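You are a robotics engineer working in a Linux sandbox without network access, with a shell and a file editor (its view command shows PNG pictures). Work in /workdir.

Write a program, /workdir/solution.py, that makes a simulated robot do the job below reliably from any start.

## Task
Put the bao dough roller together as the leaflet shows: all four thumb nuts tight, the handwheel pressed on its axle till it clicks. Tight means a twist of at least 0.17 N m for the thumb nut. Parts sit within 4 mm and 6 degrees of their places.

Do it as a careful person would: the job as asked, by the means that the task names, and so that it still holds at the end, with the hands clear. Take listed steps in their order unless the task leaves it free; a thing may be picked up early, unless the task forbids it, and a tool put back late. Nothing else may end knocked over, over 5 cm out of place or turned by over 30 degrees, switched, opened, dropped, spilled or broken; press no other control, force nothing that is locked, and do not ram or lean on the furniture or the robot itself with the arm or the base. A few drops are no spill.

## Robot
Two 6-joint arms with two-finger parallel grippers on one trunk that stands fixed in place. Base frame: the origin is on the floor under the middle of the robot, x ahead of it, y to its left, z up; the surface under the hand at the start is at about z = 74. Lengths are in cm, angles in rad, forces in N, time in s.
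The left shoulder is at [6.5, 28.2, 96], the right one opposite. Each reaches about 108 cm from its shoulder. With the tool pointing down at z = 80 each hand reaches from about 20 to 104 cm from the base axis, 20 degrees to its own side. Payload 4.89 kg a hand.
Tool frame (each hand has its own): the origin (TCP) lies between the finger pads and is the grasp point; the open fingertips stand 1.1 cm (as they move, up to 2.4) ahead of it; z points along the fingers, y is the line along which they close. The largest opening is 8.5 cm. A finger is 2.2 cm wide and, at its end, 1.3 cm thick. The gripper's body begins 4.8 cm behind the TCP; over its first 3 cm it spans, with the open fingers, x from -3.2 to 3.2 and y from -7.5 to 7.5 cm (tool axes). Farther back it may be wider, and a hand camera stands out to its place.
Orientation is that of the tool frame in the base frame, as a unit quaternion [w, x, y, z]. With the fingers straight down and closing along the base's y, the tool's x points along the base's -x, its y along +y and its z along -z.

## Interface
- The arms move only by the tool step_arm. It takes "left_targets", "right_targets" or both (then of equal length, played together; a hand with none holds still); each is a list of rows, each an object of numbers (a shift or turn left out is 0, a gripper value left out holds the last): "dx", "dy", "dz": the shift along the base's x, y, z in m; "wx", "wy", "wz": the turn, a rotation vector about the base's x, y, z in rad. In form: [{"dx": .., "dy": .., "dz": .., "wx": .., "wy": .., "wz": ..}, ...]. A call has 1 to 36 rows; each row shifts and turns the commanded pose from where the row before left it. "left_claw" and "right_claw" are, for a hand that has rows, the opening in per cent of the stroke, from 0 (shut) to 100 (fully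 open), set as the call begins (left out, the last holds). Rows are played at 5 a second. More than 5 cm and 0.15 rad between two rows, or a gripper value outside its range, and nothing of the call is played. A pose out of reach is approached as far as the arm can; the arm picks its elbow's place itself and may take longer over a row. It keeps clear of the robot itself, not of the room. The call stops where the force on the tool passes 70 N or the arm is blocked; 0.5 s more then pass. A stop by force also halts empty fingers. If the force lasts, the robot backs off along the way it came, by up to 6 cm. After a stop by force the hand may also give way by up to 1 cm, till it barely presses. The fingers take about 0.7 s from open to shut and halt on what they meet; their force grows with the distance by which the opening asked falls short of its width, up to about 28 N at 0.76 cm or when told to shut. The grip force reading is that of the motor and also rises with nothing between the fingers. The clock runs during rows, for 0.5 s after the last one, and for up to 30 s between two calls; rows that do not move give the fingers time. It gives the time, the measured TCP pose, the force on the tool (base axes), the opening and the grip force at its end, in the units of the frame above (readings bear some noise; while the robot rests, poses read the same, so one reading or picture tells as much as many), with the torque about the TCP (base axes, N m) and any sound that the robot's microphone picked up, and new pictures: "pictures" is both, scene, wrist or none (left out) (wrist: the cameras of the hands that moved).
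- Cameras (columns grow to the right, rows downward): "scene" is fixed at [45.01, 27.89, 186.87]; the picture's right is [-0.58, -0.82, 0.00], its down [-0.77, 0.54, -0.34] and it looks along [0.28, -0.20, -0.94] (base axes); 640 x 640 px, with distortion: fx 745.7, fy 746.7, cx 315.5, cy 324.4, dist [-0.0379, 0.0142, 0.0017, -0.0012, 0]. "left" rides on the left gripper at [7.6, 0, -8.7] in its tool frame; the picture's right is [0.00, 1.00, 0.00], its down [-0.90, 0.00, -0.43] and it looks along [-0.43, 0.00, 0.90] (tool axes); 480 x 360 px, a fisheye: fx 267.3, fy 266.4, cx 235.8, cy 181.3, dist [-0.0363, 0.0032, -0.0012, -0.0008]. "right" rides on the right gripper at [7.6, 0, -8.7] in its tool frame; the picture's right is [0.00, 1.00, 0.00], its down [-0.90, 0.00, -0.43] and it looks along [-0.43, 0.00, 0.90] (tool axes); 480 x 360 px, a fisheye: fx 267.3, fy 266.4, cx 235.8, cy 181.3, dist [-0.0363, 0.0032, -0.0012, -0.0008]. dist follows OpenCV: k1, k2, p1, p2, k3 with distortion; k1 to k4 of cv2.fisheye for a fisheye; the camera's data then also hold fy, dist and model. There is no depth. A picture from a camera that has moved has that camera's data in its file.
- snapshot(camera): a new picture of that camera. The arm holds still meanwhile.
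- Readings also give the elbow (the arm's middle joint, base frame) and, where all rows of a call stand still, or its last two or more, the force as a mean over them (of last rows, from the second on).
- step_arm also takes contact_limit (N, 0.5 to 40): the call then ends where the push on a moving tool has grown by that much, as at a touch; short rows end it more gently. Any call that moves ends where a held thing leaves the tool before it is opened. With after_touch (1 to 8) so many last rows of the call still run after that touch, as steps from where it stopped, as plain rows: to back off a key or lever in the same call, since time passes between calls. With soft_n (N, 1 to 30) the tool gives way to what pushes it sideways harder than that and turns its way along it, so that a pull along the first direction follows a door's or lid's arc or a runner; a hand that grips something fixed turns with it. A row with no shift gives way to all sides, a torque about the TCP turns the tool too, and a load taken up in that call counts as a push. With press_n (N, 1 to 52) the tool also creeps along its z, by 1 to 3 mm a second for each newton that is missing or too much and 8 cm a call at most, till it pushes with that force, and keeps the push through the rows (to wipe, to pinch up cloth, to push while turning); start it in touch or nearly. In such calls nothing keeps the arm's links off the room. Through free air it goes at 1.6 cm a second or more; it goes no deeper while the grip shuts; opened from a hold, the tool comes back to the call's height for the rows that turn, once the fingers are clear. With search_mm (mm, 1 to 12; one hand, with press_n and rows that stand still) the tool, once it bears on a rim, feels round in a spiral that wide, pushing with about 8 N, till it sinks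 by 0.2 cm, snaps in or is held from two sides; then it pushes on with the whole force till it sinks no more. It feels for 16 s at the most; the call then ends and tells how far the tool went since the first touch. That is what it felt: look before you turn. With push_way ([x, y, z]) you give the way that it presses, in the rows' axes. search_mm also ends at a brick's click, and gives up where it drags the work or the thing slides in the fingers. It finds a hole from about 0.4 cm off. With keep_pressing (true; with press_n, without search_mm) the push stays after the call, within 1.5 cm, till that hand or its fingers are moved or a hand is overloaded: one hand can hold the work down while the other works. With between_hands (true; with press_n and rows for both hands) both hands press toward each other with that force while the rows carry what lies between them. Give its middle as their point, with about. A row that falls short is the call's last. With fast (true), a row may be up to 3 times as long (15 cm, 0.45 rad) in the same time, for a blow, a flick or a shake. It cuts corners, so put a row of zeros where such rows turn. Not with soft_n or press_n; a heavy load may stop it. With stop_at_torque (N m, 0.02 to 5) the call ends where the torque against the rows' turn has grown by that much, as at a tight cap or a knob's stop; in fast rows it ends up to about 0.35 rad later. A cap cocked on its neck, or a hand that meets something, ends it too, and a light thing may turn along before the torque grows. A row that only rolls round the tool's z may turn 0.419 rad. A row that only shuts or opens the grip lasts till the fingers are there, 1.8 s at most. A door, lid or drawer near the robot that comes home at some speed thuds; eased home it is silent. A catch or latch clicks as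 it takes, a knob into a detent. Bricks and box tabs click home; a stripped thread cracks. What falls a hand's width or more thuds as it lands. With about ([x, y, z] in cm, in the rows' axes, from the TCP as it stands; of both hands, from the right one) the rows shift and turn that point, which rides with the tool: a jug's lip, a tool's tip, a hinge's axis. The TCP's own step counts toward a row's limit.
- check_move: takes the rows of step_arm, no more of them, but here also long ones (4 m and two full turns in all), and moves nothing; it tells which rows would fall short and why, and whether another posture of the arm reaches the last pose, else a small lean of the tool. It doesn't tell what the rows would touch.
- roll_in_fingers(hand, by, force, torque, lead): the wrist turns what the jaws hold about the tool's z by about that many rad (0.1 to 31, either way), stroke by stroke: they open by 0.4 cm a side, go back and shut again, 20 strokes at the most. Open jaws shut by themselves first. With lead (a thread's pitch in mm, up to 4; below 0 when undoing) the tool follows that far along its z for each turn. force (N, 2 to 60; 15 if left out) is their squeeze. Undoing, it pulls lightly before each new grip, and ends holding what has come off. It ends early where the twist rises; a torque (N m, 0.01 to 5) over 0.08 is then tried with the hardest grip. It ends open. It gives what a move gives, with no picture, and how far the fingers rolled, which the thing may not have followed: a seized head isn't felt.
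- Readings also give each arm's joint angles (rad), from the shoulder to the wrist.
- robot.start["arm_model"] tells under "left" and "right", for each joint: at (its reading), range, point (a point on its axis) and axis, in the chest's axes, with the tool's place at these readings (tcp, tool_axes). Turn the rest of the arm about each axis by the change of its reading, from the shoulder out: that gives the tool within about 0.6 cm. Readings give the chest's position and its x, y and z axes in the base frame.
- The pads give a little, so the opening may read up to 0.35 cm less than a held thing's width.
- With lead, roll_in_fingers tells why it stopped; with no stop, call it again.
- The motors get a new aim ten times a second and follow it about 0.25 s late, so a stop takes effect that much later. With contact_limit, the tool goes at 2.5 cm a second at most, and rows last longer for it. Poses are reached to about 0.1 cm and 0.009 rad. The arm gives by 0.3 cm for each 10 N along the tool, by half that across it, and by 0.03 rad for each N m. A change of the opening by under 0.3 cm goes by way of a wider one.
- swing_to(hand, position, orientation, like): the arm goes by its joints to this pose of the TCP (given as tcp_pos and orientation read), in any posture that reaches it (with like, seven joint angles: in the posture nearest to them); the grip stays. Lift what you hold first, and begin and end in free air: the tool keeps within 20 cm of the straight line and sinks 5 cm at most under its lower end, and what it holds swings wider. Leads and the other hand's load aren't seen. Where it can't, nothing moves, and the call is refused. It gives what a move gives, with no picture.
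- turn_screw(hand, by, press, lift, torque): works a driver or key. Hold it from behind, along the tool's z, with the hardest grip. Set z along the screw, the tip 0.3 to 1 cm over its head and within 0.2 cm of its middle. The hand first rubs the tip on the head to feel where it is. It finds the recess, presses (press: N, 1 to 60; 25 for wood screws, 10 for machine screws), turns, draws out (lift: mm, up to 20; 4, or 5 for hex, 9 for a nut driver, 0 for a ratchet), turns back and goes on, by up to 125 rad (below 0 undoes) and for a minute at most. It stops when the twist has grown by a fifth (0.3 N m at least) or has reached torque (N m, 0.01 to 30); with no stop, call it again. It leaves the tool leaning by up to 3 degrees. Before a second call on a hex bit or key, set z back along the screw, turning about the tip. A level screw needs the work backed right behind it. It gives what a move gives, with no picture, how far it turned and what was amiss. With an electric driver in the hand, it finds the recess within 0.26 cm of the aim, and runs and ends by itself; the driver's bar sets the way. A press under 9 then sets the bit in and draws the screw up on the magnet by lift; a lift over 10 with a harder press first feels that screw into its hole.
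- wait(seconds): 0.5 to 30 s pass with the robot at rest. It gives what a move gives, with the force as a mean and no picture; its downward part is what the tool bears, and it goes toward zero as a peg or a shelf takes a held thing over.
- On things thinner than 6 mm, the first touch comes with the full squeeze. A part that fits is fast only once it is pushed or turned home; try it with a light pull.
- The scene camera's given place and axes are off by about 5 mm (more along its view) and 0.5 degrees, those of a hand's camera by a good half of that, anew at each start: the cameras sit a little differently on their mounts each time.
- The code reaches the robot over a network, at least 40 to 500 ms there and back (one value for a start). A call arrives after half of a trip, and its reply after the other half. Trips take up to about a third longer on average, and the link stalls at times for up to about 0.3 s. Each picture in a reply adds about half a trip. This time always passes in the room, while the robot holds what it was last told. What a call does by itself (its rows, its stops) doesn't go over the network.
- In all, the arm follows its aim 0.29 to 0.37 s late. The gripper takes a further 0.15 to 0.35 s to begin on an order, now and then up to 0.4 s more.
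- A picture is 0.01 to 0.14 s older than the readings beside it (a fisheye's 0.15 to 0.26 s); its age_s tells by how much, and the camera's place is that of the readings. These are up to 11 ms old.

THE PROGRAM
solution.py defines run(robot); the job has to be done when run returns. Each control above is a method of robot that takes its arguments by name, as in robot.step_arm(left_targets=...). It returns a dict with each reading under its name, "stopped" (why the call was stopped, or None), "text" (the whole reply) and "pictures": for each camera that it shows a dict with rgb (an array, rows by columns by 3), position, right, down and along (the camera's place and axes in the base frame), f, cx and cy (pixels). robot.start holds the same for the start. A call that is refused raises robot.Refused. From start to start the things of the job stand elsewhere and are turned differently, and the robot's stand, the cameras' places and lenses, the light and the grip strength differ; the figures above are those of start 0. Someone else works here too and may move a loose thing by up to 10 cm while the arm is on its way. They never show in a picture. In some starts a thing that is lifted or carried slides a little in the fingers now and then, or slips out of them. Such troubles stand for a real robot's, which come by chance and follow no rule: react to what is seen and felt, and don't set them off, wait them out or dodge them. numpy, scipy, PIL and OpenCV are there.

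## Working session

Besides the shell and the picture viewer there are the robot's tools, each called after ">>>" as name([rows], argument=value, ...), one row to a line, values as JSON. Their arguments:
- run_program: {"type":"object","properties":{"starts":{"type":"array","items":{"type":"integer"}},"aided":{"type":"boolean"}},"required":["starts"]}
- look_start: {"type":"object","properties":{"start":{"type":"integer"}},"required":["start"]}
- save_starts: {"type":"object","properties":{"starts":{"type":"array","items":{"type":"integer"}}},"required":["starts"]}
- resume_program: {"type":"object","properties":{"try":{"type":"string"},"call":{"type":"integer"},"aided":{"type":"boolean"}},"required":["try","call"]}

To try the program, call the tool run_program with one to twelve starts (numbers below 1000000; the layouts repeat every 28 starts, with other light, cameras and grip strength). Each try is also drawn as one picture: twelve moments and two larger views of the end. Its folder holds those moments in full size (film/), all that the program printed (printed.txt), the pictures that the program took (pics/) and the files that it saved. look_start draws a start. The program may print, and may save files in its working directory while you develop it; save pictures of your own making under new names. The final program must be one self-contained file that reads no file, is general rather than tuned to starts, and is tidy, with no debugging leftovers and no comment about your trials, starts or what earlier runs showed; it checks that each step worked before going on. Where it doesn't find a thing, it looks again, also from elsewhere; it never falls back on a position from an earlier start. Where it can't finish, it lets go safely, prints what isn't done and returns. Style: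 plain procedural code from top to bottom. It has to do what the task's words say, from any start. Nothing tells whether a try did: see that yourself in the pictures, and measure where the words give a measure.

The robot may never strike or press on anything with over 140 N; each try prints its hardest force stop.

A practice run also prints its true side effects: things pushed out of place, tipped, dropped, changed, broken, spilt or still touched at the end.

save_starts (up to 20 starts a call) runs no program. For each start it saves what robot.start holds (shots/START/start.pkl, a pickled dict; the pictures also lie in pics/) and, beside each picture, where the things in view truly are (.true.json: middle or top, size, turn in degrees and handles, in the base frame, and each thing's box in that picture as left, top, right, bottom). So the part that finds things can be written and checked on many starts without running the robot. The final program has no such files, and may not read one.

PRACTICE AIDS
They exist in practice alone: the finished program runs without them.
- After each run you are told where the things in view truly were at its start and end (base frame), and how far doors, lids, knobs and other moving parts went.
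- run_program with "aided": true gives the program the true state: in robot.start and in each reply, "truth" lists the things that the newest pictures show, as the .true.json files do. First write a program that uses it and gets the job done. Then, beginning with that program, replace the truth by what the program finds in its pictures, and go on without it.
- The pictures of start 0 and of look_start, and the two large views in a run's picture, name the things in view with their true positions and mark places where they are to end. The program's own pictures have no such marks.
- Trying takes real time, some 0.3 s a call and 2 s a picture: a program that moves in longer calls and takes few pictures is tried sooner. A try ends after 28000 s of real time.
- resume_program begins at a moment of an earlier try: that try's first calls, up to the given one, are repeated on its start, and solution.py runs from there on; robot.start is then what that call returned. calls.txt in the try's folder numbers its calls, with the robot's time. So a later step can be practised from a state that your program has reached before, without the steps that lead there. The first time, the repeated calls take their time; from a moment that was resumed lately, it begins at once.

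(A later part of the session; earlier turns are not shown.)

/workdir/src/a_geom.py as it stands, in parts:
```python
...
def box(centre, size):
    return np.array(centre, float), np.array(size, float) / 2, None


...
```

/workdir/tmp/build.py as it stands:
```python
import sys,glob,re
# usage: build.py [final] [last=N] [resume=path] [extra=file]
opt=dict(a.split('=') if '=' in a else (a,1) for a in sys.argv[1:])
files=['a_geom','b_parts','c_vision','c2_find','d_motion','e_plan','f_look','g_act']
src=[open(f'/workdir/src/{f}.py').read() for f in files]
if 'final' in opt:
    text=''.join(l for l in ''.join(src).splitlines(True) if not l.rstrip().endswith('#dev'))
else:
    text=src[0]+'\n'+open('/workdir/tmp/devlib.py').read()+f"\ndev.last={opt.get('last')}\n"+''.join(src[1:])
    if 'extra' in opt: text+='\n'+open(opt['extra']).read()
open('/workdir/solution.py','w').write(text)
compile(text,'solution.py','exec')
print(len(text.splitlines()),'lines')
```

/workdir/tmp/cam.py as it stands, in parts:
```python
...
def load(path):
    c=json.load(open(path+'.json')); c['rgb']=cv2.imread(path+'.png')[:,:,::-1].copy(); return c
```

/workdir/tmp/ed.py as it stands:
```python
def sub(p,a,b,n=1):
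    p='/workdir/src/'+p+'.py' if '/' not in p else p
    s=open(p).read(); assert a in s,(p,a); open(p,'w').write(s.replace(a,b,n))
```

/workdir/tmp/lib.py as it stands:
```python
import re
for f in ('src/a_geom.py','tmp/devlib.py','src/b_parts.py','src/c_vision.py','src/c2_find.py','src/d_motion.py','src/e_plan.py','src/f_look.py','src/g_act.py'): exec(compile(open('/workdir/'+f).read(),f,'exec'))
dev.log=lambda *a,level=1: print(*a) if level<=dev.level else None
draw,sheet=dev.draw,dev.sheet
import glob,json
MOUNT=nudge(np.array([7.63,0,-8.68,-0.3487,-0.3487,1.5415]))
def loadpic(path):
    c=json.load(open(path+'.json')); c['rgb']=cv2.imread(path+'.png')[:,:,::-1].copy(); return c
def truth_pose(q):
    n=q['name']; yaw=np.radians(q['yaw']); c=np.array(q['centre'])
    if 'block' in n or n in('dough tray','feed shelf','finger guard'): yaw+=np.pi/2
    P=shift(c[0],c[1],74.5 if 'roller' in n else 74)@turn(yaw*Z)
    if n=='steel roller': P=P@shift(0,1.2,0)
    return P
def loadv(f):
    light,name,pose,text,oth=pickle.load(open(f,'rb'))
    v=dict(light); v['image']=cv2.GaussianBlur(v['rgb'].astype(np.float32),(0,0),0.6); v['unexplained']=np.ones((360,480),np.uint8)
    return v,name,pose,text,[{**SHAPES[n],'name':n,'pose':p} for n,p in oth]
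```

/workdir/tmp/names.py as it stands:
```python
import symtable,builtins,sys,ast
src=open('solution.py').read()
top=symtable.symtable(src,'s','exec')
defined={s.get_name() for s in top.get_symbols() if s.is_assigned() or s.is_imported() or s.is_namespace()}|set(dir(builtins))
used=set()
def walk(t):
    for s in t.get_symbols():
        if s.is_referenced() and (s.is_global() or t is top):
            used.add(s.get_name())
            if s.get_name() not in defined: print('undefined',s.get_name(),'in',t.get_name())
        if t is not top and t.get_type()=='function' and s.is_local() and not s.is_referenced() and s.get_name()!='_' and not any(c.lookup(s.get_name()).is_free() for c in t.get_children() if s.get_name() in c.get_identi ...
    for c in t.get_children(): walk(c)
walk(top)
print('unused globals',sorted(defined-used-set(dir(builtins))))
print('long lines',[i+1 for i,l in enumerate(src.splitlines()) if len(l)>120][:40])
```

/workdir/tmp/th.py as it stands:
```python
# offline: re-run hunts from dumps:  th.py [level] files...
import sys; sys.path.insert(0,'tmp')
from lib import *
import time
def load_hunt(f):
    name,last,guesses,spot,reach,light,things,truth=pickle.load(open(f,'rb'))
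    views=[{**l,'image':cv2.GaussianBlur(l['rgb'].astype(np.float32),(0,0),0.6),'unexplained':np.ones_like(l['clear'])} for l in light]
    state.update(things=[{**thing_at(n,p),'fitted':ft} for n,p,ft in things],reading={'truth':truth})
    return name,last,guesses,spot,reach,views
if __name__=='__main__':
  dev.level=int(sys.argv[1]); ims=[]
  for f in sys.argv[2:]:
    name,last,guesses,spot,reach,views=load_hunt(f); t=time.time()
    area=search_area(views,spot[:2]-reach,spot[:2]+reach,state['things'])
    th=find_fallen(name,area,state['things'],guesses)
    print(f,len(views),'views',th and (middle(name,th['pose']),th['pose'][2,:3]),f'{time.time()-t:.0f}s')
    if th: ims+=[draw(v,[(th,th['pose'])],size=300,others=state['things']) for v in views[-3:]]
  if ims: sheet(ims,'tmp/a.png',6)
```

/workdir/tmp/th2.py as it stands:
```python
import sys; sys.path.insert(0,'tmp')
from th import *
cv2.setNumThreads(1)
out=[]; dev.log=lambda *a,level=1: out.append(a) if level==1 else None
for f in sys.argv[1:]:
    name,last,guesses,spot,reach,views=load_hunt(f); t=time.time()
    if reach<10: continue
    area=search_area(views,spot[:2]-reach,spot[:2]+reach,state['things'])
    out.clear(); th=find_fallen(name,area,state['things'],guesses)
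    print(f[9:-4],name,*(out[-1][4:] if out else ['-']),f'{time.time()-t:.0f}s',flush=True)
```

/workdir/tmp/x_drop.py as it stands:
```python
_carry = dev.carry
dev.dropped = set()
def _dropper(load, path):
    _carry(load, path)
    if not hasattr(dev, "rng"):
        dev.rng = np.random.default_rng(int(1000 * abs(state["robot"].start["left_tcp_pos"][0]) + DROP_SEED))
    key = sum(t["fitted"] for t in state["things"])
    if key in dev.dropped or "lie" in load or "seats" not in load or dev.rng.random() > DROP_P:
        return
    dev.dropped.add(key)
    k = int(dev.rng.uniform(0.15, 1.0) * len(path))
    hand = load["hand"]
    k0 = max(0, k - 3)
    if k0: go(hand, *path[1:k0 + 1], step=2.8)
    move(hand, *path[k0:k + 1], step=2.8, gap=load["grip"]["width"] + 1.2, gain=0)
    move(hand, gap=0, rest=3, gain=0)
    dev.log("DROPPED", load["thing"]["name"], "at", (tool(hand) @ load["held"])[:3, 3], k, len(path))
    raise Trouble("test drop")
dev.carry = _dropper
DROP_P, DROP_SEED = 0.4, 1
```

```bash
cd /workdir; sed 's/if reach<10: continue/if reach>10: continue/' tmp/th2.py > tmp/th3.py; (OMP_NUM_THREADS=1 python3 tmp/th3.py runs/028_start{4,6}/h*.pkl runs/027_start20/h*.pkl > tmp/o1.txt 2>&1 & OMP_NUM_THREADS=1 python3 tmp/th3.py runs/028_start{10,11,12}/h*.pkl runs/027_start1/h*.pkl > tmp/o2.txt 2>&1; wait); cat tmp/o1.txt tmp/o2.txt
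```

```text
start4/h0044 dough tray [-0.019  0.017  1.   ] 0.69 err [ 0.06  0.07 -0.03] tilt 0 14s
start4/h0144 wooden roller [ 0.072 -0.007  0.997] 0.6 err [-0.04 -0.04  0.1 ] tilt 90 4s
start4/h0222 white block [0.016 0.984 0.178] 0.25 err [-6.94 -2.79  0.36] tilt 0 7s
start4/h0238 white block [ 0.    -1.     0.004] 0.68 err [-0.03 -0.02  0.08] tilt 90 7s
start4/h0257 white block [ 0.001 -0.011  1.   ] 0.73 err [-0.02 -0.    0.06] tilt 0 7s
start4/h0303 steel roller [0.068 0.082 0.994] 0.72 err [-0.    0.02  0.08] tilt 95 4s
start4/h0322 steel roller [-0.001 -0.002  1.   ] 0.61 err [-0.04 -0.04  0.12] tilt 90 5s
start4/h0357 steel roller [ 0.05  -0.001  0.999] 0.73 err [-0.    0.04  0.08] tilt 90 5s
start4/h0388 black block [-0.    -1.    -0.004] 0.67 err [-0.02  0.04  0.05] tilt 90 7s
start4/h0407 black block [0.003 0.006 1.   ] 0.78 err [0.   0.05 0.08] tilt 0 7s
start4/h0504 thumb nut [0.041 0.008 0.999] 0.8 err [0.05 0.05 0.08] tilt 0 4s
start4/h0523 thumb nut [0.041 0.008 0.999] 0.74 err [-0.03  0.04  0.06] tilt 0 5s
start4/h0579 thumb nut [-0.027  0.006  1.   ] 0.77 err [ 0.06 -0.03  0.04] tilt 0 4s
start6/h0060 dough tray [-0.007 -0.008  1.   ] 0.7 err [ 0.02 -0.02  0.03] tilt 0 8s
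start6/h0108 feed shelf [-0.096  0.208  0.973] 0.65 err [-0.01 -0.01 -0.07] tilt 12 10s
start6/h0127 feed shelf [0.    0.002 1.   ] 0.7 err [-0.05  0.01 -0.05] tilt 0 12s
start6/h0186 brass block [ 0.062 -0.777 -0.627] 0.51 err [ 0.32 -0.31  0.53] tilt 90 7s
start6/h0205 brass block [ 0.001 -1.     0.005] 0.77 err [ 0.05 -0.02  0.08] tilt 90 8s
start6/h0224 brass block [-0.001 -0.     1.   ] 0.79 err [0.06 0.02 0.08] tilt 0 7s
start6/h0271 brass block [ 0.001 -0.007  1.   ] 0.77 err [-0.03 -0.01  0.08] tilt 0 10s
start20/h0039 dough tray [0.011 0.003 1.   ] 0.76 err [-0.07  0.02  0.02] tilt 0 12s
start10/h0044 dough tray [ 0.026 -0.019  0.999] 0.67 err [ 0.01  0.04 -0.05] tilt 0 14s
start10/h0077 dough tray [0.018 0.007 1.   ] 0.71 err [ 0.09  0.06 -0.05] tilt 0 10s
start10/h0154 brass block [-0.005 -1.     0.011] 0.78 err [ 0.01 -0.03  0.05] tilt 90 8s
start10/h0174 brass block [-0.003  0.     1.   ] 0.77 err [0.03 0.03 0.07] tilt 0 7s
start10/h0374 thumb nut [ 0.018  0.992 -0.123] 0.58 err [ 0.09 -0.03  0.19] tilt 90 4s
start10/h0394 thumb nut [ 0.001 -0.009  1.   ] 0.8 err [ 0.04 -0.02  0.1 ] tilt 0 4s
start10/h0494 thumb nut [ 0.151 -0.15  -0.977] 0.75 err [0.08 0.03 0.05] tilt 170 4s
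start10/h0514 thumb nut [-0.87  -0.493 -0.022] 0.63 err [-0.01  0.05  0.13] tilt 90 5s
start10/h0538 thumb nut [-0.001  1.     0.014] 0.65 err [ 0.1  -0.06  0.07] tilt 90 4s
start10/h0562 thumb nut [-0.051  0.936 -0.347] 0.53 err [ 0.14 -0.2   0.26] tilt 90 4s
start10/h0581 thumb nut [-0.015 -0.039  0.999] 0.77 err [-0.02  0.    0.05] tilt 0 5s
start11/h0120 wooden roller [ 0.008 -0.003  1.   ] 0.64 err [0.05 0.07 0.08] tilt 90 4s
start12/h0084 dough tray [-0.053 -0.061 -0.997] 0.67 err [-0.26  0.24 -0.44] tilt 0 8s
start12/h0183 dough tray [0.001 0.012 1.   ] 0.64 err [0.06 0.03 0.  ] tilt 0 8s
start12/h0211 dough tray [0.405 0.005 0.914] 0.69 err [-0.07 -0.03  0.14] tilt 24 8s
start12/h0250 dough tray [ 0.021 -0.003  1.   ] 0.66 err [ 0.04 -0.01 -0.  ] tilt 0 12s
start12/h0284 dough tray [0.006 0.014 1.   ] 0.55 err [ 0.1   0.1  -0.02] tilt 0 10s
start12/h0322 dough tray [ 0.02  -0.001  1.   ] 0.61 err [ 0.05 -0.    0.02] tilt 0 10s
start12/h0357 dough tray [ 0.018 -0.018  1.   ] 0.66 err [ 0.03 -0.04 -0.  ] tilt 0 9s
start1/h0097 brass block [0.012 1.    0.002] 0.7 err [ 0.03 -0.    0.1 ] tilt 90 10s
start1/h0122 brass block [ 0.005 -1.    -0.012] 0.65 err [-0.01 -0.    0.11] tilt 90 9s
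start1/h0142 brass block [ 0.    -0.015  1.   ] 0.81 err [ 0.04 -0.03  0.1 ] tilt 0 10s
start1/h0161 brass block [ 0.    -0.012  1.   ] 0.82 err [ 0.03 -0.05  0.09] tilt 0 8s
start1/h0385 thumb nut [-0.028 -0.015 -0.999] 0.75 err [-0.03  0.05  0.13] tilt 180 5s
start1/h0411 thumb nut [0.039 0.017 0.999] 0.71 err [-0.05  0.02  0.08] tilt 0 4s
start1/h0543 thumb nut [-0.048  0.013  0.999] 0 err [ 0.04 -0.03  0.17] tilt 0 2s
start1/h0568 thumb nut [ 0.079 -0.03   0.996] 0 err [ 0.02 -0.01  0.15] tilt 0 2s
start1/h0593 thumb nut [ 0.064 -0.006  0.998] 0 err [ 0.02 -0.01  0.17] tilt 0 2s
start1/h0618 thumb nut [-0.063  0.01   0.998] 0 err [ 0.03 -0.01  0.17] tilt 0 2s
start1/h0643 thumb nut [ 0.013  0.299 -0.954] 0.45 err [ 0.11 -0.02  1.01] tilt 0 2s
start1/h0668 thumb nut [-0.006 -0.006  1.   ] 0 err [-0.02 -0.03  0.14] tilt 0 2s
```

```bash
cd /workdir; python3 tmp/th.py 2 runs/027_start1/h0543.pkl 2>&1 | tail -12; python3 - <<'EOF'
import pickle
for f in ('runs/027_start1/h0543.pkl','runs/028_start12/h0084.pkl'):
    name,last,guesses,spot,reach,light,things,truth=pickle.load(open(f,'rb'))
    print([(n,p[:3,3].round(1).tolist()) for n,p,f in things if n in('thumb nut','finger guard','base')],spot,len(light))
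EOF
python3 tmp/th.py 2 runs/028_start12/h0084.pkl 2>&1 | tail -8; grep -n -B3 -A12 "c8[14]\]" runs/028_start12/log.txt | cut -c1-200 | head -40
```

```text
      tried thumb nut [72.14  13.977 85.057] [-0.048  0.013  0.999] 0 0 0
      tried thumb nut [72.186 13.16  86.633] [0.002 0.87  0.494] 0.08 100 -27
      tried thumb nut [72.934 13.131 86.465] [0.004 0.492 0.871] 0.16 103 -20
      tried thumb nut [72.192 13.995 85.089] [ 0.124 -0.01  -0.992] 0.0 9 -3
      tried thumb nut [72.14  13.977 85.057] [-0.048  0.013  0.999] 0 0 0
      tried thumb nut [72.153 13.968 85.051] [-0.048 -0.013 -0.999] 0.0 2 -1
      tried thumb nut [72.139 13.971 85.051] [ 0.048  0.013 -0.999] 0.0 2 -1
      tried thumb nut [72.126 13.98  85.057] [ 0.048 -0.013  0.999] 0 0 0
    fallen thumb nut [72.14  13.977 85.057] up [-0.048  0.013  0.999] 0 err [ 0.04 -0.03  0.17] tilt 0
runs/027_start1/h0543.pkl 6 views None 2s
[('base', [74.5, 7.0, 74.0]), ('finger guard', [74.5, 7.0, 83.8]), ('thumb nut', [72.1, 14.0, 84.2]), ('thumb nut', [72.1, 0.0, 84.2]), ('thumb nut', [76.9, 14.0, 84.2])] [72.1455627  13.97331312 85.07400963] 6
[('base', [74.5, 2.0, 74.0]), ('finger guard', [80.6, -26.5, 74.0]), ('thumb nut', [83.7, 16.6, 74.0]), ('thumb nut', [87.5, -14.7, 74.0]), ('thumb nut', [89.3, -30.4, 74.0]), ('thumb nut', [75.1, 14.4, 74.0])] [82.65643386  2.0022356  74.8081131 ] 6
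      tried dough tray [81.133  1.854 77.617] [-0.589  0.081  0.804] 0.34 1135 -14
      tried dough tray [82.855  1.007 77.99 ] [-0.546 -0.013 -0.838] 0.24 760 -82
      tried dough tray [81.818  2.245 75.396] [ 0.068  0.054 -0.996] 0.63 738 206
      tried dough tray [82.23   2.206 75.434] [ 0.054 -0.04   0.998] 0.62 688 188
      tried dough tray [82.225  2.213 75.452] [-0.049  0.045  0.998] 0.59 713 174
      tried dough tray [81.828  2.255 75.408] [-0.053 -0.061 -0.997] 0.67 725 230
    fallen dough tray [81.828  2.255 75.408] up [-0.053 -0.061 -0.997] 0.67 err [-0.26  0.24 -0.44] tilt 0
runs/028_start12/h0084.pkl 6 views (array([81.828,  2.255, 75.501]), array([-0.053, -0.061, -0.997])) 8s
36-[  288.9 c64]     down [0.075 0.04  0.081] [-1.7, -1.0, 6.9]
37-[  295.9 c68]     STOP [ 0.047 -2.41  -0.014] [0.5, 0.0, -0.7] [-0.02, 0.04, 0.0] 7.11 
38-[  295.9 c68] TROUBLE the left hand was stopped: out of reach
39:[  342.3 c81]     fallen dough tray [82.656  2.002 74.808] up [0.074 0.003 0.997] 0.78 err [ 0.57  0.   -1.15] tilt 0
40:[  379.9 c84]     fallen dough tray [82.654  1.961 74.794] up [-0.066  0.002  0.998] 0.76 err [ 0.57 -0.04 -1.16] tilt 0
41-[  425.0 c93]     fallen wooden roller [88.125 51.391 75.275] up [-0.001 -0.003  1.   ] 0.37 err [24.43 68.99 -1.02] tilt 90
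42-[  485.7 c103]     fallen wooden roller [88.181 51.473 75.179] up [-0.007 -0.011  1.   ] 0.35 err [24.48 69.07 -1.12] tilt 90
43-[  485.7 c103] STEP dough tray [82.738  1.959 73.645]
44-[  485.7 c103]   plan righting None
45-[  485.7 c103] TROUBLE there is no way to take the fallen dough tray
46-[  580.6 c123]     fallen wooden roller [84.284 51.247 75.449] up [-0.014  0.     1.   ] 0.41 err [20.58 68.85 -0.85] tilt 90
47-[  641.4 c133]     fallen wooden roller [88.227 51.274 75.434] up [-0.    -0.005  1.   ] 0.36 err [24.53 68.87 -0.87] tilt 90
48-[  641.4 c133] STEP dough tray [82.758  1.334 73.645]
49-[  641.4 c133]   plan righting None
50-[  641.4 c133] TROUBLE there is no way to take the fallen dough tray
51-[  735.0 c153]     fallen wooden roller [88.212 51.368 75.364] up [-0.006  0.002  1.   ] 0.4 err [24.51 68.97 -0.94] tilt 90
52-[  795.6 c163]     fallen wooden roller [89.694 51.495 75.269] up [-0.003  0.008  1.   ] 0.36 err [25.99 69.09 -1.03] tilt 90
```

View /workdir/tmp/a.png

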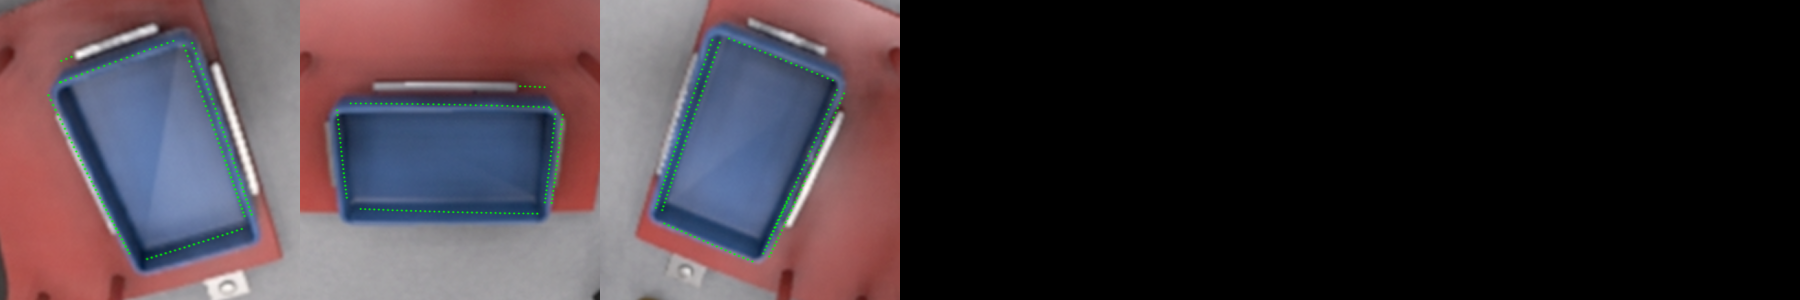

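```bash
cd /workdir/tmp; python3 - <<'EOF'
from ed import sub
sub('b_parts','[box((0, 0, 0.2), (5.6, 10, 0.2))], []','[box((0, 0, 0.2), (6.1, 10.5, 0.3))], []')
EOF
cd ..; sed 's/if reach<10: continue/if name!="dough tray": continue/' tmp/th2.py > tmp/th4.py; (OMP_NUM_THREADS=1 python3 tmp/th4.py runs/028_start{4,6,10}/h*.pkl runs/027_start20/h*.pkl > tmp/o1.txt 2>&1 & OMP_NUM_THREADS=1 python3 tmp/th4.py runs/028_start12/h*.pkl > tmp/o2.txt 2>&1; wait); cat tmp/o1.txt tmp/o2.txt; cat tmp/t7.py tmp/t9.py
```

```text
start4/h0041 dough tray [-0.02   0.03   0.999] 0.72 err [ 0.1   0.06 -0.13] tilt 0 11s
start4/h0044 dough tray [-0.016  0.015  1.   ] 0.68 err [ 0.06  0.07 -0.01] tilt 0 13s
start6/h0057 dough tray [0.042 0.004 0.999] 0.72 err [-0.   -0.02 -0.05] tilt 0 16s
start6/h0060 dough tray [0.006 0.008 1.   ] 0.7 err [ 0.03 -0.01  0.03] tilt 0 13s
start10/h0041 dough tray [-0.009  0.022  1.   ] 0.77 err [ 0.05  0.07 -0.12] tilt 0 17s
start10/h0044 dough tray [ 0.024 -0.02   1.   ] 0.68 err [ 0.01  0.04 -0.04] tilt 0 13s
start10/h0074 dough tray [0.024 0.009 1.   ] 0.73 err [ 0.11  0.05 -0.09] tilt 0 14s
start10/h0077 dough tray [-0.021 -0.007  1.   ] 0.7 err [ 0.11  0.05 -0.07] tilt 0 12s
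start20/h0036 dough tray [-0.005 -0.005  1.   ] 0.79 err [-0.11  0.04  0.07] tilt 0 16s
start20/h0039 dough tray [-0.01   0.001  1.   ] 0.76 err [-0.05  0.01 -0.  ] tilt 0 11s
start12/h0081 dough tray [-0.008 -0.021  1.   ] 0.54 err [ 0.08  0.12 -0.16] tilt 0 12s
start12/h0084 dough tray [-0.011 -0.018  1.   ] 0.59 err [0.01 0.02 0.01] tilt 0 11s
start12/h0180 dough tray [0.067 0.003 0.998] 0.66 err [ 0.06  0.02 -0.23] tilt 0 14s
start12/h0183 dough tray [0.001 0.012 1.   ] 0.64 err [0.06 0.03 0.  ] tilt 0 13s
start12/h0208 dough tray [ 0.409 -0.011  0.913] 0.72 err [-0.01 -0.09  0.12] tilt 24 18s
start12/h0211 dough tray [0.406 0.005 0.914] 0.7 err [-0.07 -0.03  0.15] tilt 24 12s
start12/h0247 dough tray [-0.014 -0.004  1.   ] 0.7 err [ 0.05  0.05 -0.05] tilt 0 14s
start12/h0250 dough tray [ 0.021 -0.003  1.   ] 0.65 err [ 0.04 -0.01 -0.  ] tilt 0 12s
start12/h0281 dough tray [-0.005 -0.018  1.   ] 0.57 err [ 0.13  0.09 -0.07] tilt 0 16s
start12/h0284 dough tray [0.006 0.014 1.   ] 0.55 err [ 0.11  0.09 -0.03] tilt 0 12s
start12/h0319 dough tray [-0.075 -0.005  0.997] 0.62 err [ 0.01 -0.07 -0.16] tilt 0 12s
start12/h0322 dough tray [ 0.02  -0.002  1.   ] 0.61 err [ 0.05 -0.    0.02] tilt 0 8s
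start12/h0354 dough tray [-0.011  0.024  1.   ] 0.63 err [ 0.03 -0.05 -0.08] tilt 0 10s
start12/h0357 dough tray [-0.019  0.017  1.   ] 0.64 err [ 0.03 -0.04  0.  ] tilt 0 9s
import sys; sys.path.insert(0,'tmp')
from lib import *
import pickle,time
L=pickle.load(open('tmp/layouts.pkl','rb'))
def setup(k):
    bx,by,T=L[k]
    base=shift(74.5 if bx<77.5 else 79.5,by,74)
    things=[{**SHAPES['base'],'name':'base','pose':base},{**SHAPES['leaflet'],'name':'leaflet','pose':base@shift(28.5,0,0)@turn(-np.pi/3*Y)}]
    for q in T:
        if q['name'] in SHAPES: things.append({**SHAPES[q['name']],'name':q['name'],'pose':truth_pose(q),'fitted':False})
    w=[t for t in things if t['name']=='wooden roller'][0]['pose']
    things.append({**SHAPES['rest'],'name':'rest','pose':w@shift(3.3,0,-0.5)})
    state.update(things=things,base=base)
    return base,things
if __name__=='__main__':
  for k in map(int,sys.argv[1:]):
    base,things=setup(k); out=[]; t0=time.time()
    S=steps(base); fin=[thing_at(s['name'],s['seats'][0]) for s in S[:-1]]
    for step in S[2:]:
        for thing in [t for t in things if t['name']==step['name']]:
            if not next(takes(thing['pose'],any_grip(thing),[things[0]]+fin),None):
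                t1=time.time(); h=plan_halfway(thing,endings(thing,step),fin); out.append(f"EARLY {thing['name']} {thing['pose'][:2,3]} {h and h['seat'][:2,3]} {time.time()-t1:.0f}s")
                if h: thing['pose']=h['seat']
    for step in S:
        loose=[t for t in things if t['name']==step['name'] and not t['fitted']]
        if not loose: out.append('MISSING '+step['name']); continue
        thing=min(loose,key=lambda t: length(t['pose'][:3,3]-step['seats'][0][:3,3]))
        t1=time.time()
        F=endings(thing,step); p=next(takes(thing['pose'],F,others(thing)),None)
        if p is None:
            h=plan_halfway(thing,F,[])
            if h is None: out.append(f"NONE {step['name']} {thing['pose'][:2,3]} {rotvec(thing['pose'])[2]:.2f} base {base[:2,3]} F{len(F)}"); thing['pose']=step['seats'][0]; thing['fitted']=True; continue
            thing['pose']=h['seat']; p=next(takes(thing['pose'],F,others(thing)),None)
            out.append(f"{step['name'].split()[0]}({h['hand'][0]}{round(np.degrees(h['grip']['tilt']))}>{p['hand'][0]} {time.time()-t1:.0f}s)")
        thing['pose']=p['seat']; thing['fitted']=True
    print(k,f'{time.time()-t0:.0f}s',*out,flush=True)
import sys; sys.path.insert(0,'tmp')
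from t7 import *
rng=np.random.default_rng(int(sys.argv[1]))
cases=[('dough tray',180,0),('dough tray',90,1),('dough tray',15,0),('feed shelf',180,0),('feed shelf',90,1),('brass block',90,0),('brass block',180,0),('brass block',90,1),('white block',90,0),('black block',90,0),('black block',180,0),('finger guard',180,0),('finger guard',150,1),('finger guard',164,0),('thumb nut',90,0),('handwheel',151,1),('handwheel',-151,1),('handwheel',90,1),('steel roller',10,0)]
for name,deg,ax in cases:
    base,things=setup(int(sys.argv[1]))
    t=[t for t in things if t['name']==name][0]
    for _ in range(200):
        p=shift(rng.uniform(62,92),rng.uniform(-30,30),74)@turn(rng.uniform(-3,3)*Z)@grounded(name,turn(np.radians(deg)*np.eye(3)[ax]))
        if gap_to(others(t),corners(name,p)).min()>1: break
    t['pose']=p; t0=time.time()
    h=plan_righting(t)
    if h is None: print(name,deg,ax,p[:2,3],'NONE',round(time.time()-t0)); continue
    print(name,deg,ax,p[:2,3].round(),h['hand'],'w',h['grip']['width'],'depth',round(1.2-h['grip']['cost'],1),'pick tilt',round(np.degrees(np.arccos(-(p@h['grip']['pose'])[2,2]))),'put tilt',round(np.degrees(np.arccos(-(h['seat']@h['grip']['pose'])[2,2]))),'left',round(np.degrees(np.arccos(min(1,h['seat'][2,2])))),'at',h['seat'][:2,3].round(),f'{time.time()-t0:.0f}s',flush=True)
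```

```bash
cd /workdir; grep -n -A32 "STEP finger guard" runs/025_start17/log.txt | cut -c1-220 | head -50; for d in runs/026* runs/027* runs/028*; do echo $d; grep -A25 "STEP finger guard" $d/log.txt | grep -E "down|seated" | head -4 | cut -c1-150; done
```

```text
214:[  473.9 c220] STEP finger guard [ 75.153 -23.365  74.   ]
215-[  473.9 c220]   plan direct right tilt 0 width 1.4 gap 3.2 drop 0.0 seat [74.478  2.026 83.8  ]
216-[  484.2 c223]     sight finger guard [ 75.133 -23.348  74.   ] off 0.027 support 0.76 err [ 0.03 -0.05  0.  ] tilt 0
217-[  488.0 c224]     sight finger guard [ 75.15  -23.374  74.   ] off 0.032 support 0.71 err [ 0.05 -0.07  0.  ] tilt 0
218-[  491.5 c227]     gap 1.41 25.2 [-1.0, -0.7, 0.1]
219-[  491.5 c227]     sight finger guard [ 75.162 -23.347  74.   ] off 0.03 support 0.74 err [ 0.06 -0.05  0.  ] tilt 0
220-[  497.5 c230]     in hand [-0.011  0.016  0.049] [ 0.003  0.008 -0.   ] support 0.74 gap 1.41 err [0.03 0.   0.04] tilt 0 prior err [ 0.04 -0.   -0.01] tilt 0
221-[  502.3 c235]     approached [-0.015  0.01  -0.002] [ 0.003 -0.001  0.004]
222-[  504.9 c236]     down [-0.044  0.077  0.828] [1.0, -1.1, -0.7]
223-[  507.0 c237]     down [-0.064 -0.029  0.218] [-1.0, -0.9, 4.7]
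224-[  511.4 c240]     sight finger guard [74.397  1.991 84.034] off 0.25 support 0.7 err [-0.01 -0.01  0.03] tilt 2
225-[  511.4 c240]     seated [-0.08  -0.035  0.234] [ 0.024 -0.276  0.123]
226-[  511.4 c240] STEP thumb nut [78.033 14.703 74.   ]
227-[  511.4 c240]   plan halfway left tilt 8 width 2.2 gap 4.0 drop 0 seat [79. 16. 74.]
228-[  524.2 c243]     sight thumb nut [78.041 14.769 74.   ] off 0.067 support 0.69 err [0.04 0.07 0.  ] tilt 0
229-[  527.9 c244]     sight thumb nut [78.04  14.727 74.   ] off 0.042 support 0.62 err [0.04 0.03 0.  ] tilt 0
230-[  531.4 c247]     gap 2.22 26.2 [-0.2, 0.2, 0.1]
231-[  531.4 c247]     sight thumb nut [78.013 14.767 74.   ] off 0.048 support 0.62 err [0.01 0.07 0.  ] tilt 0
232-[  538.8 c250]     in hand [ 0.005 -0.013  0.071] [0.    0.015 0.   ] support 0.65 gap 2.22 err [-0.05  0.05  0.05] tilt 0 prior err [-0.05  0.06 -0.02] tilt 0
233-[  543.6 c252]     STOP [ 0.086 -0.117 -0.35 ] [-0.1, 0.5, 0.3] [-0.03, -0.02, -0.02] 2.22 stopped in row 8 (left hand): the force on the tool changed by as much as was asked; the commanded pose now lies on the row's
234-[  548.3 c255]     sight thumb nut [79.11  15.947 74.   ] off 0.122 support 0.79 err [-0.09  0.05 -0.  ] tilt 0
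235-[  548.3 c255]   plan direct left tilt 0 width 2.2 gap 3.4 drop 0.0 seat [72.078  9.026 84.2  ]
236-[  554.9 c257]     sight thumb nut [79.219 15.954 74.   ] off 0.11 support 0.77 err [0.02 0.05 0.  ] tilt 0
237-[  558.5 c258]     sight thumb nut [79.26 15.89 74.  ] off 0.075 support 0.6 err [ 0.06 -0.01  0.  ] tilt 0
238-[  562.2 c261]     gap 2.16 26.2 [-0.3, -0.6, 0.8]
239-[  562.2 c261]     sight thumb nut [79.259 15.827 74.   ] off 0.063 support 0.61 err [ 0.16 -0.07  0.  ] tilt 0
240-[  567.5 c264]     in hand [-0.003 -0.002 -0.011] [-0.     0.002 -0.   ] support 0.75 gap 2.16 err [ 0.11 -0.01  0.01] tilt 0 prior err [ 0.11 -0.    0.02] tilt 0
241-[  572.4 c269]     approached [0.019 0.069 0.049] [-0.004  0.     0.001]
242-[  575.7 c270]     down [ 0.044 -0.005  0.739] [2.1, -2.7, 4.3]
243-[  605.1 c271]     TEXT 0.588635993383746 left_tcp_pos: [72.16, 9.0, 87.46] | left_force: [-0.3, -0.5, 0.1] | left_mean force: [-0.07, -0.23, -0.26] | left_moment: [0.02, -0.02, 0.02] | left_finger_gap: 3.23 | left_g
244-[  606.3 c272]     sight thumb nut [72.081  9.027 84.95 ] off 0.162 support 0.56 err [-0.02  0.03  0.15] tilt 0
245-[  636.5 c273]     TEXT 0.4489902071534 left_tcp_pos: [72.07, 8.98, 87.32] | left_force: [0.3, 0.0, 0.2] | left_mean force: [-0.06, -0.15, -0.06] | left_moment: [-0.02, 0.02, -0.05] | left_finger_gap: 3.23 | left_gri
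246-[  637.6 c274]     sight thumb nut [72.079  9.032 84.804] off 0.155 support 0.57 err [-0.02  0.03  0.1 ] tilt 0
runs/026_start1
runs/026_start13
runs/026_start20
runs/026_start9
runs/027_start1
[ 1022.7 c322]     down [ 0.058 -0.083  0.272] [0.9, 0.6, 7.8]
[ 1026.5 c324]     down [-0.015  0.012  0.074] [-0.2, -0.4, 5.3]
[ 1033.3 c328]     seated [-0.015  0.031  0.152] [-0.264  0.758 -0.23 ] top 0.23 side 0.06
[ 1066.6 c343]     down [-0.023 -0.024  0.766] [0.1, 0.6, -0.1]
runs/027_start20
[  704.2 c257]     down [0.017 0.013 0.045] [1.1, 0.1, 1.6]
[  710.1 c261]     seated [-0.023  0.02   0.098] [ 0.006 -1.006 -0.377] top 0.16 side 0.09
[  739.3 c276]     down [-0.011  0.15   1.353] [0.2, -0.1, 0.4]
[  743.8 c279]     down [ 0.043 -0.072  0.833] [0.2, 0.9, 0.2]
runs/028_start10
[ 1158.1 c342]     down [0.016 0.004 0.051] [0.2, 0.7, 6.4]
[ 1165.1 c346]     seated [0.006 0.015 0.069] [ 0.265  0.338 -0.03 ] top 0.13 side 0.02
runs/028_start11
runs/028_start12
runs/028_start2
runs/028_start4
[ 1726.3 c458]     down [ 0.086 -0.011  0.023] [-2.0, -0.9, 5.3]
[ 1733.9 c462]     seated [ 0.059 -0.003  0.075] [-0.093 -0.892 -0.038] top 0.14 side 0.06
runs/028_start6
runs/028_start8grep: runs/026_start1/log.txt: No such file or directory
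grep: runs/026_start13/log.txt: No such file or directory
grep: runs/026_start20/log.txt: No such file or directory
grep: runs/026_start9/log.txt: No such file or directory
```

```bash
cd /workdir; (OMP_NUM_THREADS=1 timeout 560 python3 tmp/t7.py $(seq 0 13) > tmp/o1.txt 2>&1 & OMP_NUM_THREADS=1 timeout 560 python3 tmp/t7.py $(seq 14 27) > tmp/o2.txt 2>&1; wait); cat tmp/o1.txt tmp/o2.txt | cut -c1-220
```

```text
0 14s dough(l30>l 1s) thumb(l8>l 2s) thumb(r8>r 2s) thumb(r15>r 2s) handwheel(r8>r 1s)
1 9s brass(l8>l 1s) black(l8>l 0s) thumb(r8>l 1s) handwheel(r30>r 0s)
2 8s thumb(l15>l 1s) thumb(r15>r 1s) handwheel(r15>r 0s)
3 9s dough(r22>r 1s) brass(l0>r 0s) black(l0>r 0s) thumb(r15>r 3s) handwheel(r15>r 0s)
4 12s white(l8>l 0s) thumb(l8>l 2s) thumb(l22>l 5s)
5 13s dough(l30>l 1s) thumb(r15>r 4s) thumb(r30>r 3s)
6 7s dough(l15>l 1s) brass(l15>l 0s) thumb(r8>r 1s)
7 9s black(r22>l 1s) thumb(r8>l 3s)
8 12s brass(l15>r 0s) thumb(l15>l 4s) handwheel(r0>r 0s)
9 9s thumb(l30>l 2s) thumb(r22>r 2s) thumb(r8>r 2s)
10 8s brass(r15>r 0s) thumb(r8>r 3s)
11 7s white(l30>l 0s) black(l8>l 0s) thumb(r15>r 1s) thumb(r30>r 1s) handwheel(r0>r 1s)
12 7s dough(l15>l 1s) brass(l8>l 0s) black(l8>l 0s) thumb(l8>l 1s)
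13 7s EARLY white block [61.6 -3.5] [69. 14.] 1s thumb(r30>r 2s)
14 14s white(l22>l 1s) black(l8>l 0s) thumb(l22>l 1s) thumb(r8>r 5s)
15 8s dough(l15>l 1s) brass(l0>l 1s) thumb(r22>l 1s)
16 12s dough(l30>l 1s) thumb(l30>l 2s) thumb(l15>l 2s) handwheel(r0>r 1s)
17 19s EARLY thumb nut [78.  14.7] None 2s EARLY thumb nut [78.  14.7] None 1s EARLY thumb nut [78.  14.7] None 1s EARLY thumb nut [78.  14.7] None 1s white(l15>l 0s) NONE thumb nut [78.  14.7] 0.96 base [74.5    5.559] 
18 8s dough(l22>l 1s) thumb(l8>l 2s) thumb(r8>r 1s)
19 10s brass(l22>l 0s) thumb(r8>l 3s) thumb(r8>r 2s) handwheel(r30>r 0s)
20 13s dough(r38>r 1s) thumb(l8>l 1s) thumb(r8>r 5s) handwheel(r8>r 1s)
21 18s thumb(l8>l 2s) thumb(l15>l 3s) thumb(r15>r 5s) thumb(r8>r 4s)
22 11s thumb(l22>l 1s) thumb(r15>r 3s) handwheel(l22>r 3s)
23 8s dough(l38>l 1s) brass(r8>r 0s) white(l0>r 0s) black(l0>r 0s) thumb(r8>r 1s) thumb(r8>r 1s)
24 9s dough(l30>l 1s) thumb(l15>l 1s) thumb(r8>l 1s) thumb(r22>r 1s) handwheel(r15>r 0s)
25 13s dough(r38>l 1s) brass(r15>r 0s) thumb(l30>r 3s)
26 13s dough(l38>r 1s) brass(l0>r 0s) white(l0>r 0s) black(l22>r 0s) thumb(r22>r 2s) thumb(r30>r 2s) thumb(r22>r 0s) handwheel(r8>r 0s)
27 12s white(l15>l 0s) white(l15>l 0s) thumb(l8>l 1s) thumb(l22>l 4s) thumb(r8>l 3s) handwheel(r22>r 0s)
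```

```bash
cd /workdir; (OMP_NUM_THREADS=1 timeout 560 python3 tmp/t9.py 3 > tmp/o1.txt 2>&1 & OMP_NUM_THREADS=1 timeout 560 python3 tmp/t9.py 16 > tmp/o2.txt 2>&1; wait); cat tmp/o1.txt tmp/o2.txt | cut -c1-220
```

```text
dough tray 180 0 [89.  5.] left w 6.6 depth 0.2 pick tilt 30 put tilt 68 left 83 at [89. 37.] 0s
dough tray 90 1 [81. 20.] left w 2.2 depth 1.2 pick tilt 0 put tilt 34 left 56 at [89. 39.] 0s
dough tray 15 0 [81.  6.] left w 6.6 depth 1.2 pick tilt 0 put tilt 15 left 0 at [89. 38.] 1s
feed shelf 180 0 [86. 17.] left w 7.2 depth 0.7 pick tilt 38 put tilt 68 left 75 at [89. 15.] 2s
feed shelf 90 1 [ 73. -24.] right w 0.4 depth 1.2 pick tilt 0 put tilt 34 left 56 at [90. 10.] 1s
brass block 90 0 [79. 11.] left w 2.6 depth 0.2 pick tilt 15 put tilt 66 left 56 at [76. 38.] 1s
brass block 180 0 [82. 10.] left w 1.6 depth 0.7 pick tilt 30 put tilt 68 left 83 at [89. 37.] 1s
brass block 90 1 [64. -1.] right w 1.6 depth 1.2 pick tilt 23 put tilt 53 left 15 at [73. 36.] 2s
white block 90 0 [88.  4.] left w 6.6 depth 0.2 pick tilt 8 put tilt 45 left 52 at [87. 38.] 0s
black block 90 0 [68.  2.] left w 6.6 depth 0.2 pick tilt 22 put tilt 60 left 8 at [91. 38.] 1s
black block 180 0 [88.  4.] left w 1.6 depth 0.2 pick tilt 45 put tilt 68 left 68 at [89. 37.] 1s
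finger guard 180 0 [ 92. -29.] right w 6.6 depth -1.3 pick tilt 38 put tilt 68 left 75 at [ 87. -30.] 1s
finger guard 150 1 [ 63.277 -22.072] NONE 0
finger guard 164 0 [64. -6.] right w 6.6 depth 1.2 pick tilt 29 put tilt 68 left 67 at [61. -6.] 1s
thumb nut 90 0 [66. -2.] right w 2.2 depth 0.2 pick tilt 30 put tilt 37 left 22 at [61. -2.] 0s
handwheel 151 1 [91.  1.] left w 5.6 depth 1.2 pick tilt 46 put tilt 67 left 38 at [91. 37.] 1s
handwheel -151 1 [78. 18.] left w 5.6 depth 0.7 pick tilt 44 put tilt 67 left 45 at [91. 37.] 1s
handwheel 90 1 [85.  5.] left w 5.6 depth 0.2 pick tilt 0 put tilt 53 left 37 at [89. 37.] 0s
steel roller 10 0 [ 72. -14.] right w 3.6 depth 0.7 pick tilt 18 put tilt 8 left 0 at [61. -9.] 1s
dough tray 180 0 [ 75. -12.] right w 6.6 depth 0.7 pick tilt 8 put tilt 72 left 102 at [ 89. -41.] 0s
dough tray 90 1 [ 65. -15.] right w 2.2 depth 1.2 pick tilt 0 put tilt 34 left 56 at [65. 37.] 1s
dough tray 15 0 [ 87. -25.] right w 6.6 depth 1.2 pick tilt 0 put tilt 15 left 0 at [ 91. -40.] 1s
feed shelf 180 0 [90. 23.] left w 7.2 depth 0.7 pick tilt 45 put tilt 68 left 68 at [66. 39.] 1s
feed shelf 90 1 [79. 21.] left w 0.4 depth 1.2 pick tilt 0 put tilt 34 left 56 at [65. 37.] 0s
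brass block 90 0 [ 89. -25.] right w 6.6 depth 0.2 pick tilt 22 put tilt 60 left 8 at [ 91. -40.] 0s
brass block 180 0 [ 70. -14.] right w 1.6 depth 0.7 pick tilt 30 put tilt 68 left 82 at [ 91. -39.] 1s
brass block 90 1 [ 88. -24.] right w 1.6 depth 1.2 pick tilt 0 put tilt 53 left 37 at [ 90. -40.] 1s
white block 90 0 [89.  0.] right w 6.6 depth 0.2 pick tilt 23 put tilt 60 left 66 at [ 89. -39.] 1s
black block 90 0 [77. 20.] left w 2.4 depth 0.2 pick tilt 8 put tilt 72 left 56 at [66. 39.] 1s
black block 180 0 [91. 27.] left w 1.6 depth 0.7 pick tilt 22 put tilt 68 left 90 at [66. 38.] 1s
finger guard 180 0 [ 87. -23.] right w 6.6 depth 1.2 pick tilt 45 put tilt 68 left 68 at [ 81. -24.] 1s
finger guard 150 1 [ 76.538 -15.278] NONE 0
finger guard 164 0 [ 84. -22.] right w 6.6 depth 1.2 pick tilt 37 put tilt 68 left 60 at [ 81. -24.] 1s
thumb nut 90 0 [74. -6.] right w 2.2 depth 0.2 pick tilt 30 put tilt 38 left 22 at [65. 38.] 0s
handwheel 151 1 [ 78. -13.] right w 5.6 depth 0.7 pick tilt 44 put tilt 67 left 45 at [ 91. -15.] 1s
handwheel -151 1 [68. -9.] right w 5.6 depth 0.7 pick tilt 44 put tilt 67 left 45 at [ 91. -15.] 1s
handwheel 90 1 [ 79. -12.] right w 5.6 depth 1.2 pick tilt 15 put tilt 45 left 30 at [ 90. -14.] 1s
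steel roller 10 0 [ 87. -11.] right w 3.6 depth 1.2 pick tilt 2 put tilt 8 left 0 at [ 92. -40.] 1s
```

```bash
cd /workdir; python3 - <<'EOF'
s=open('tmp/x_drop.py').read()
s=s.replace('dev.rng.random() > DROP_P:','dev.rng.random() > DROP_P.get(load["thing"]["name"], 0.3):').replace('DROP_P, DROP_SEED = 0.4, 1','DROP_P, DROP_SEED = {"finger guard": 0.7, "handwheel": 0.7, "thumb nut": 0.25, "feed shelf": 0.5}, 2')
open('tmp/x_drop.py','w').write(s)
EOF
python3 tmp/build.py extra=tmp/x_drop.py; python3 tmp/names.py 2>&1 | grep -v "unused local" | head -20
```

```text
1647 lines
unused globals ['ALONG_X', 'ALONG_Y', 'ALONG_Z', '_truth_pose', 'run', 'sys']
long lines [159, 175, 188, 196, 203, 207, 212, 216, 702, 739, 836, 870, 874, 1021, 1117, 1199, 1291, 1311, 1333, 1339, 1429, 1482, 1635]
```

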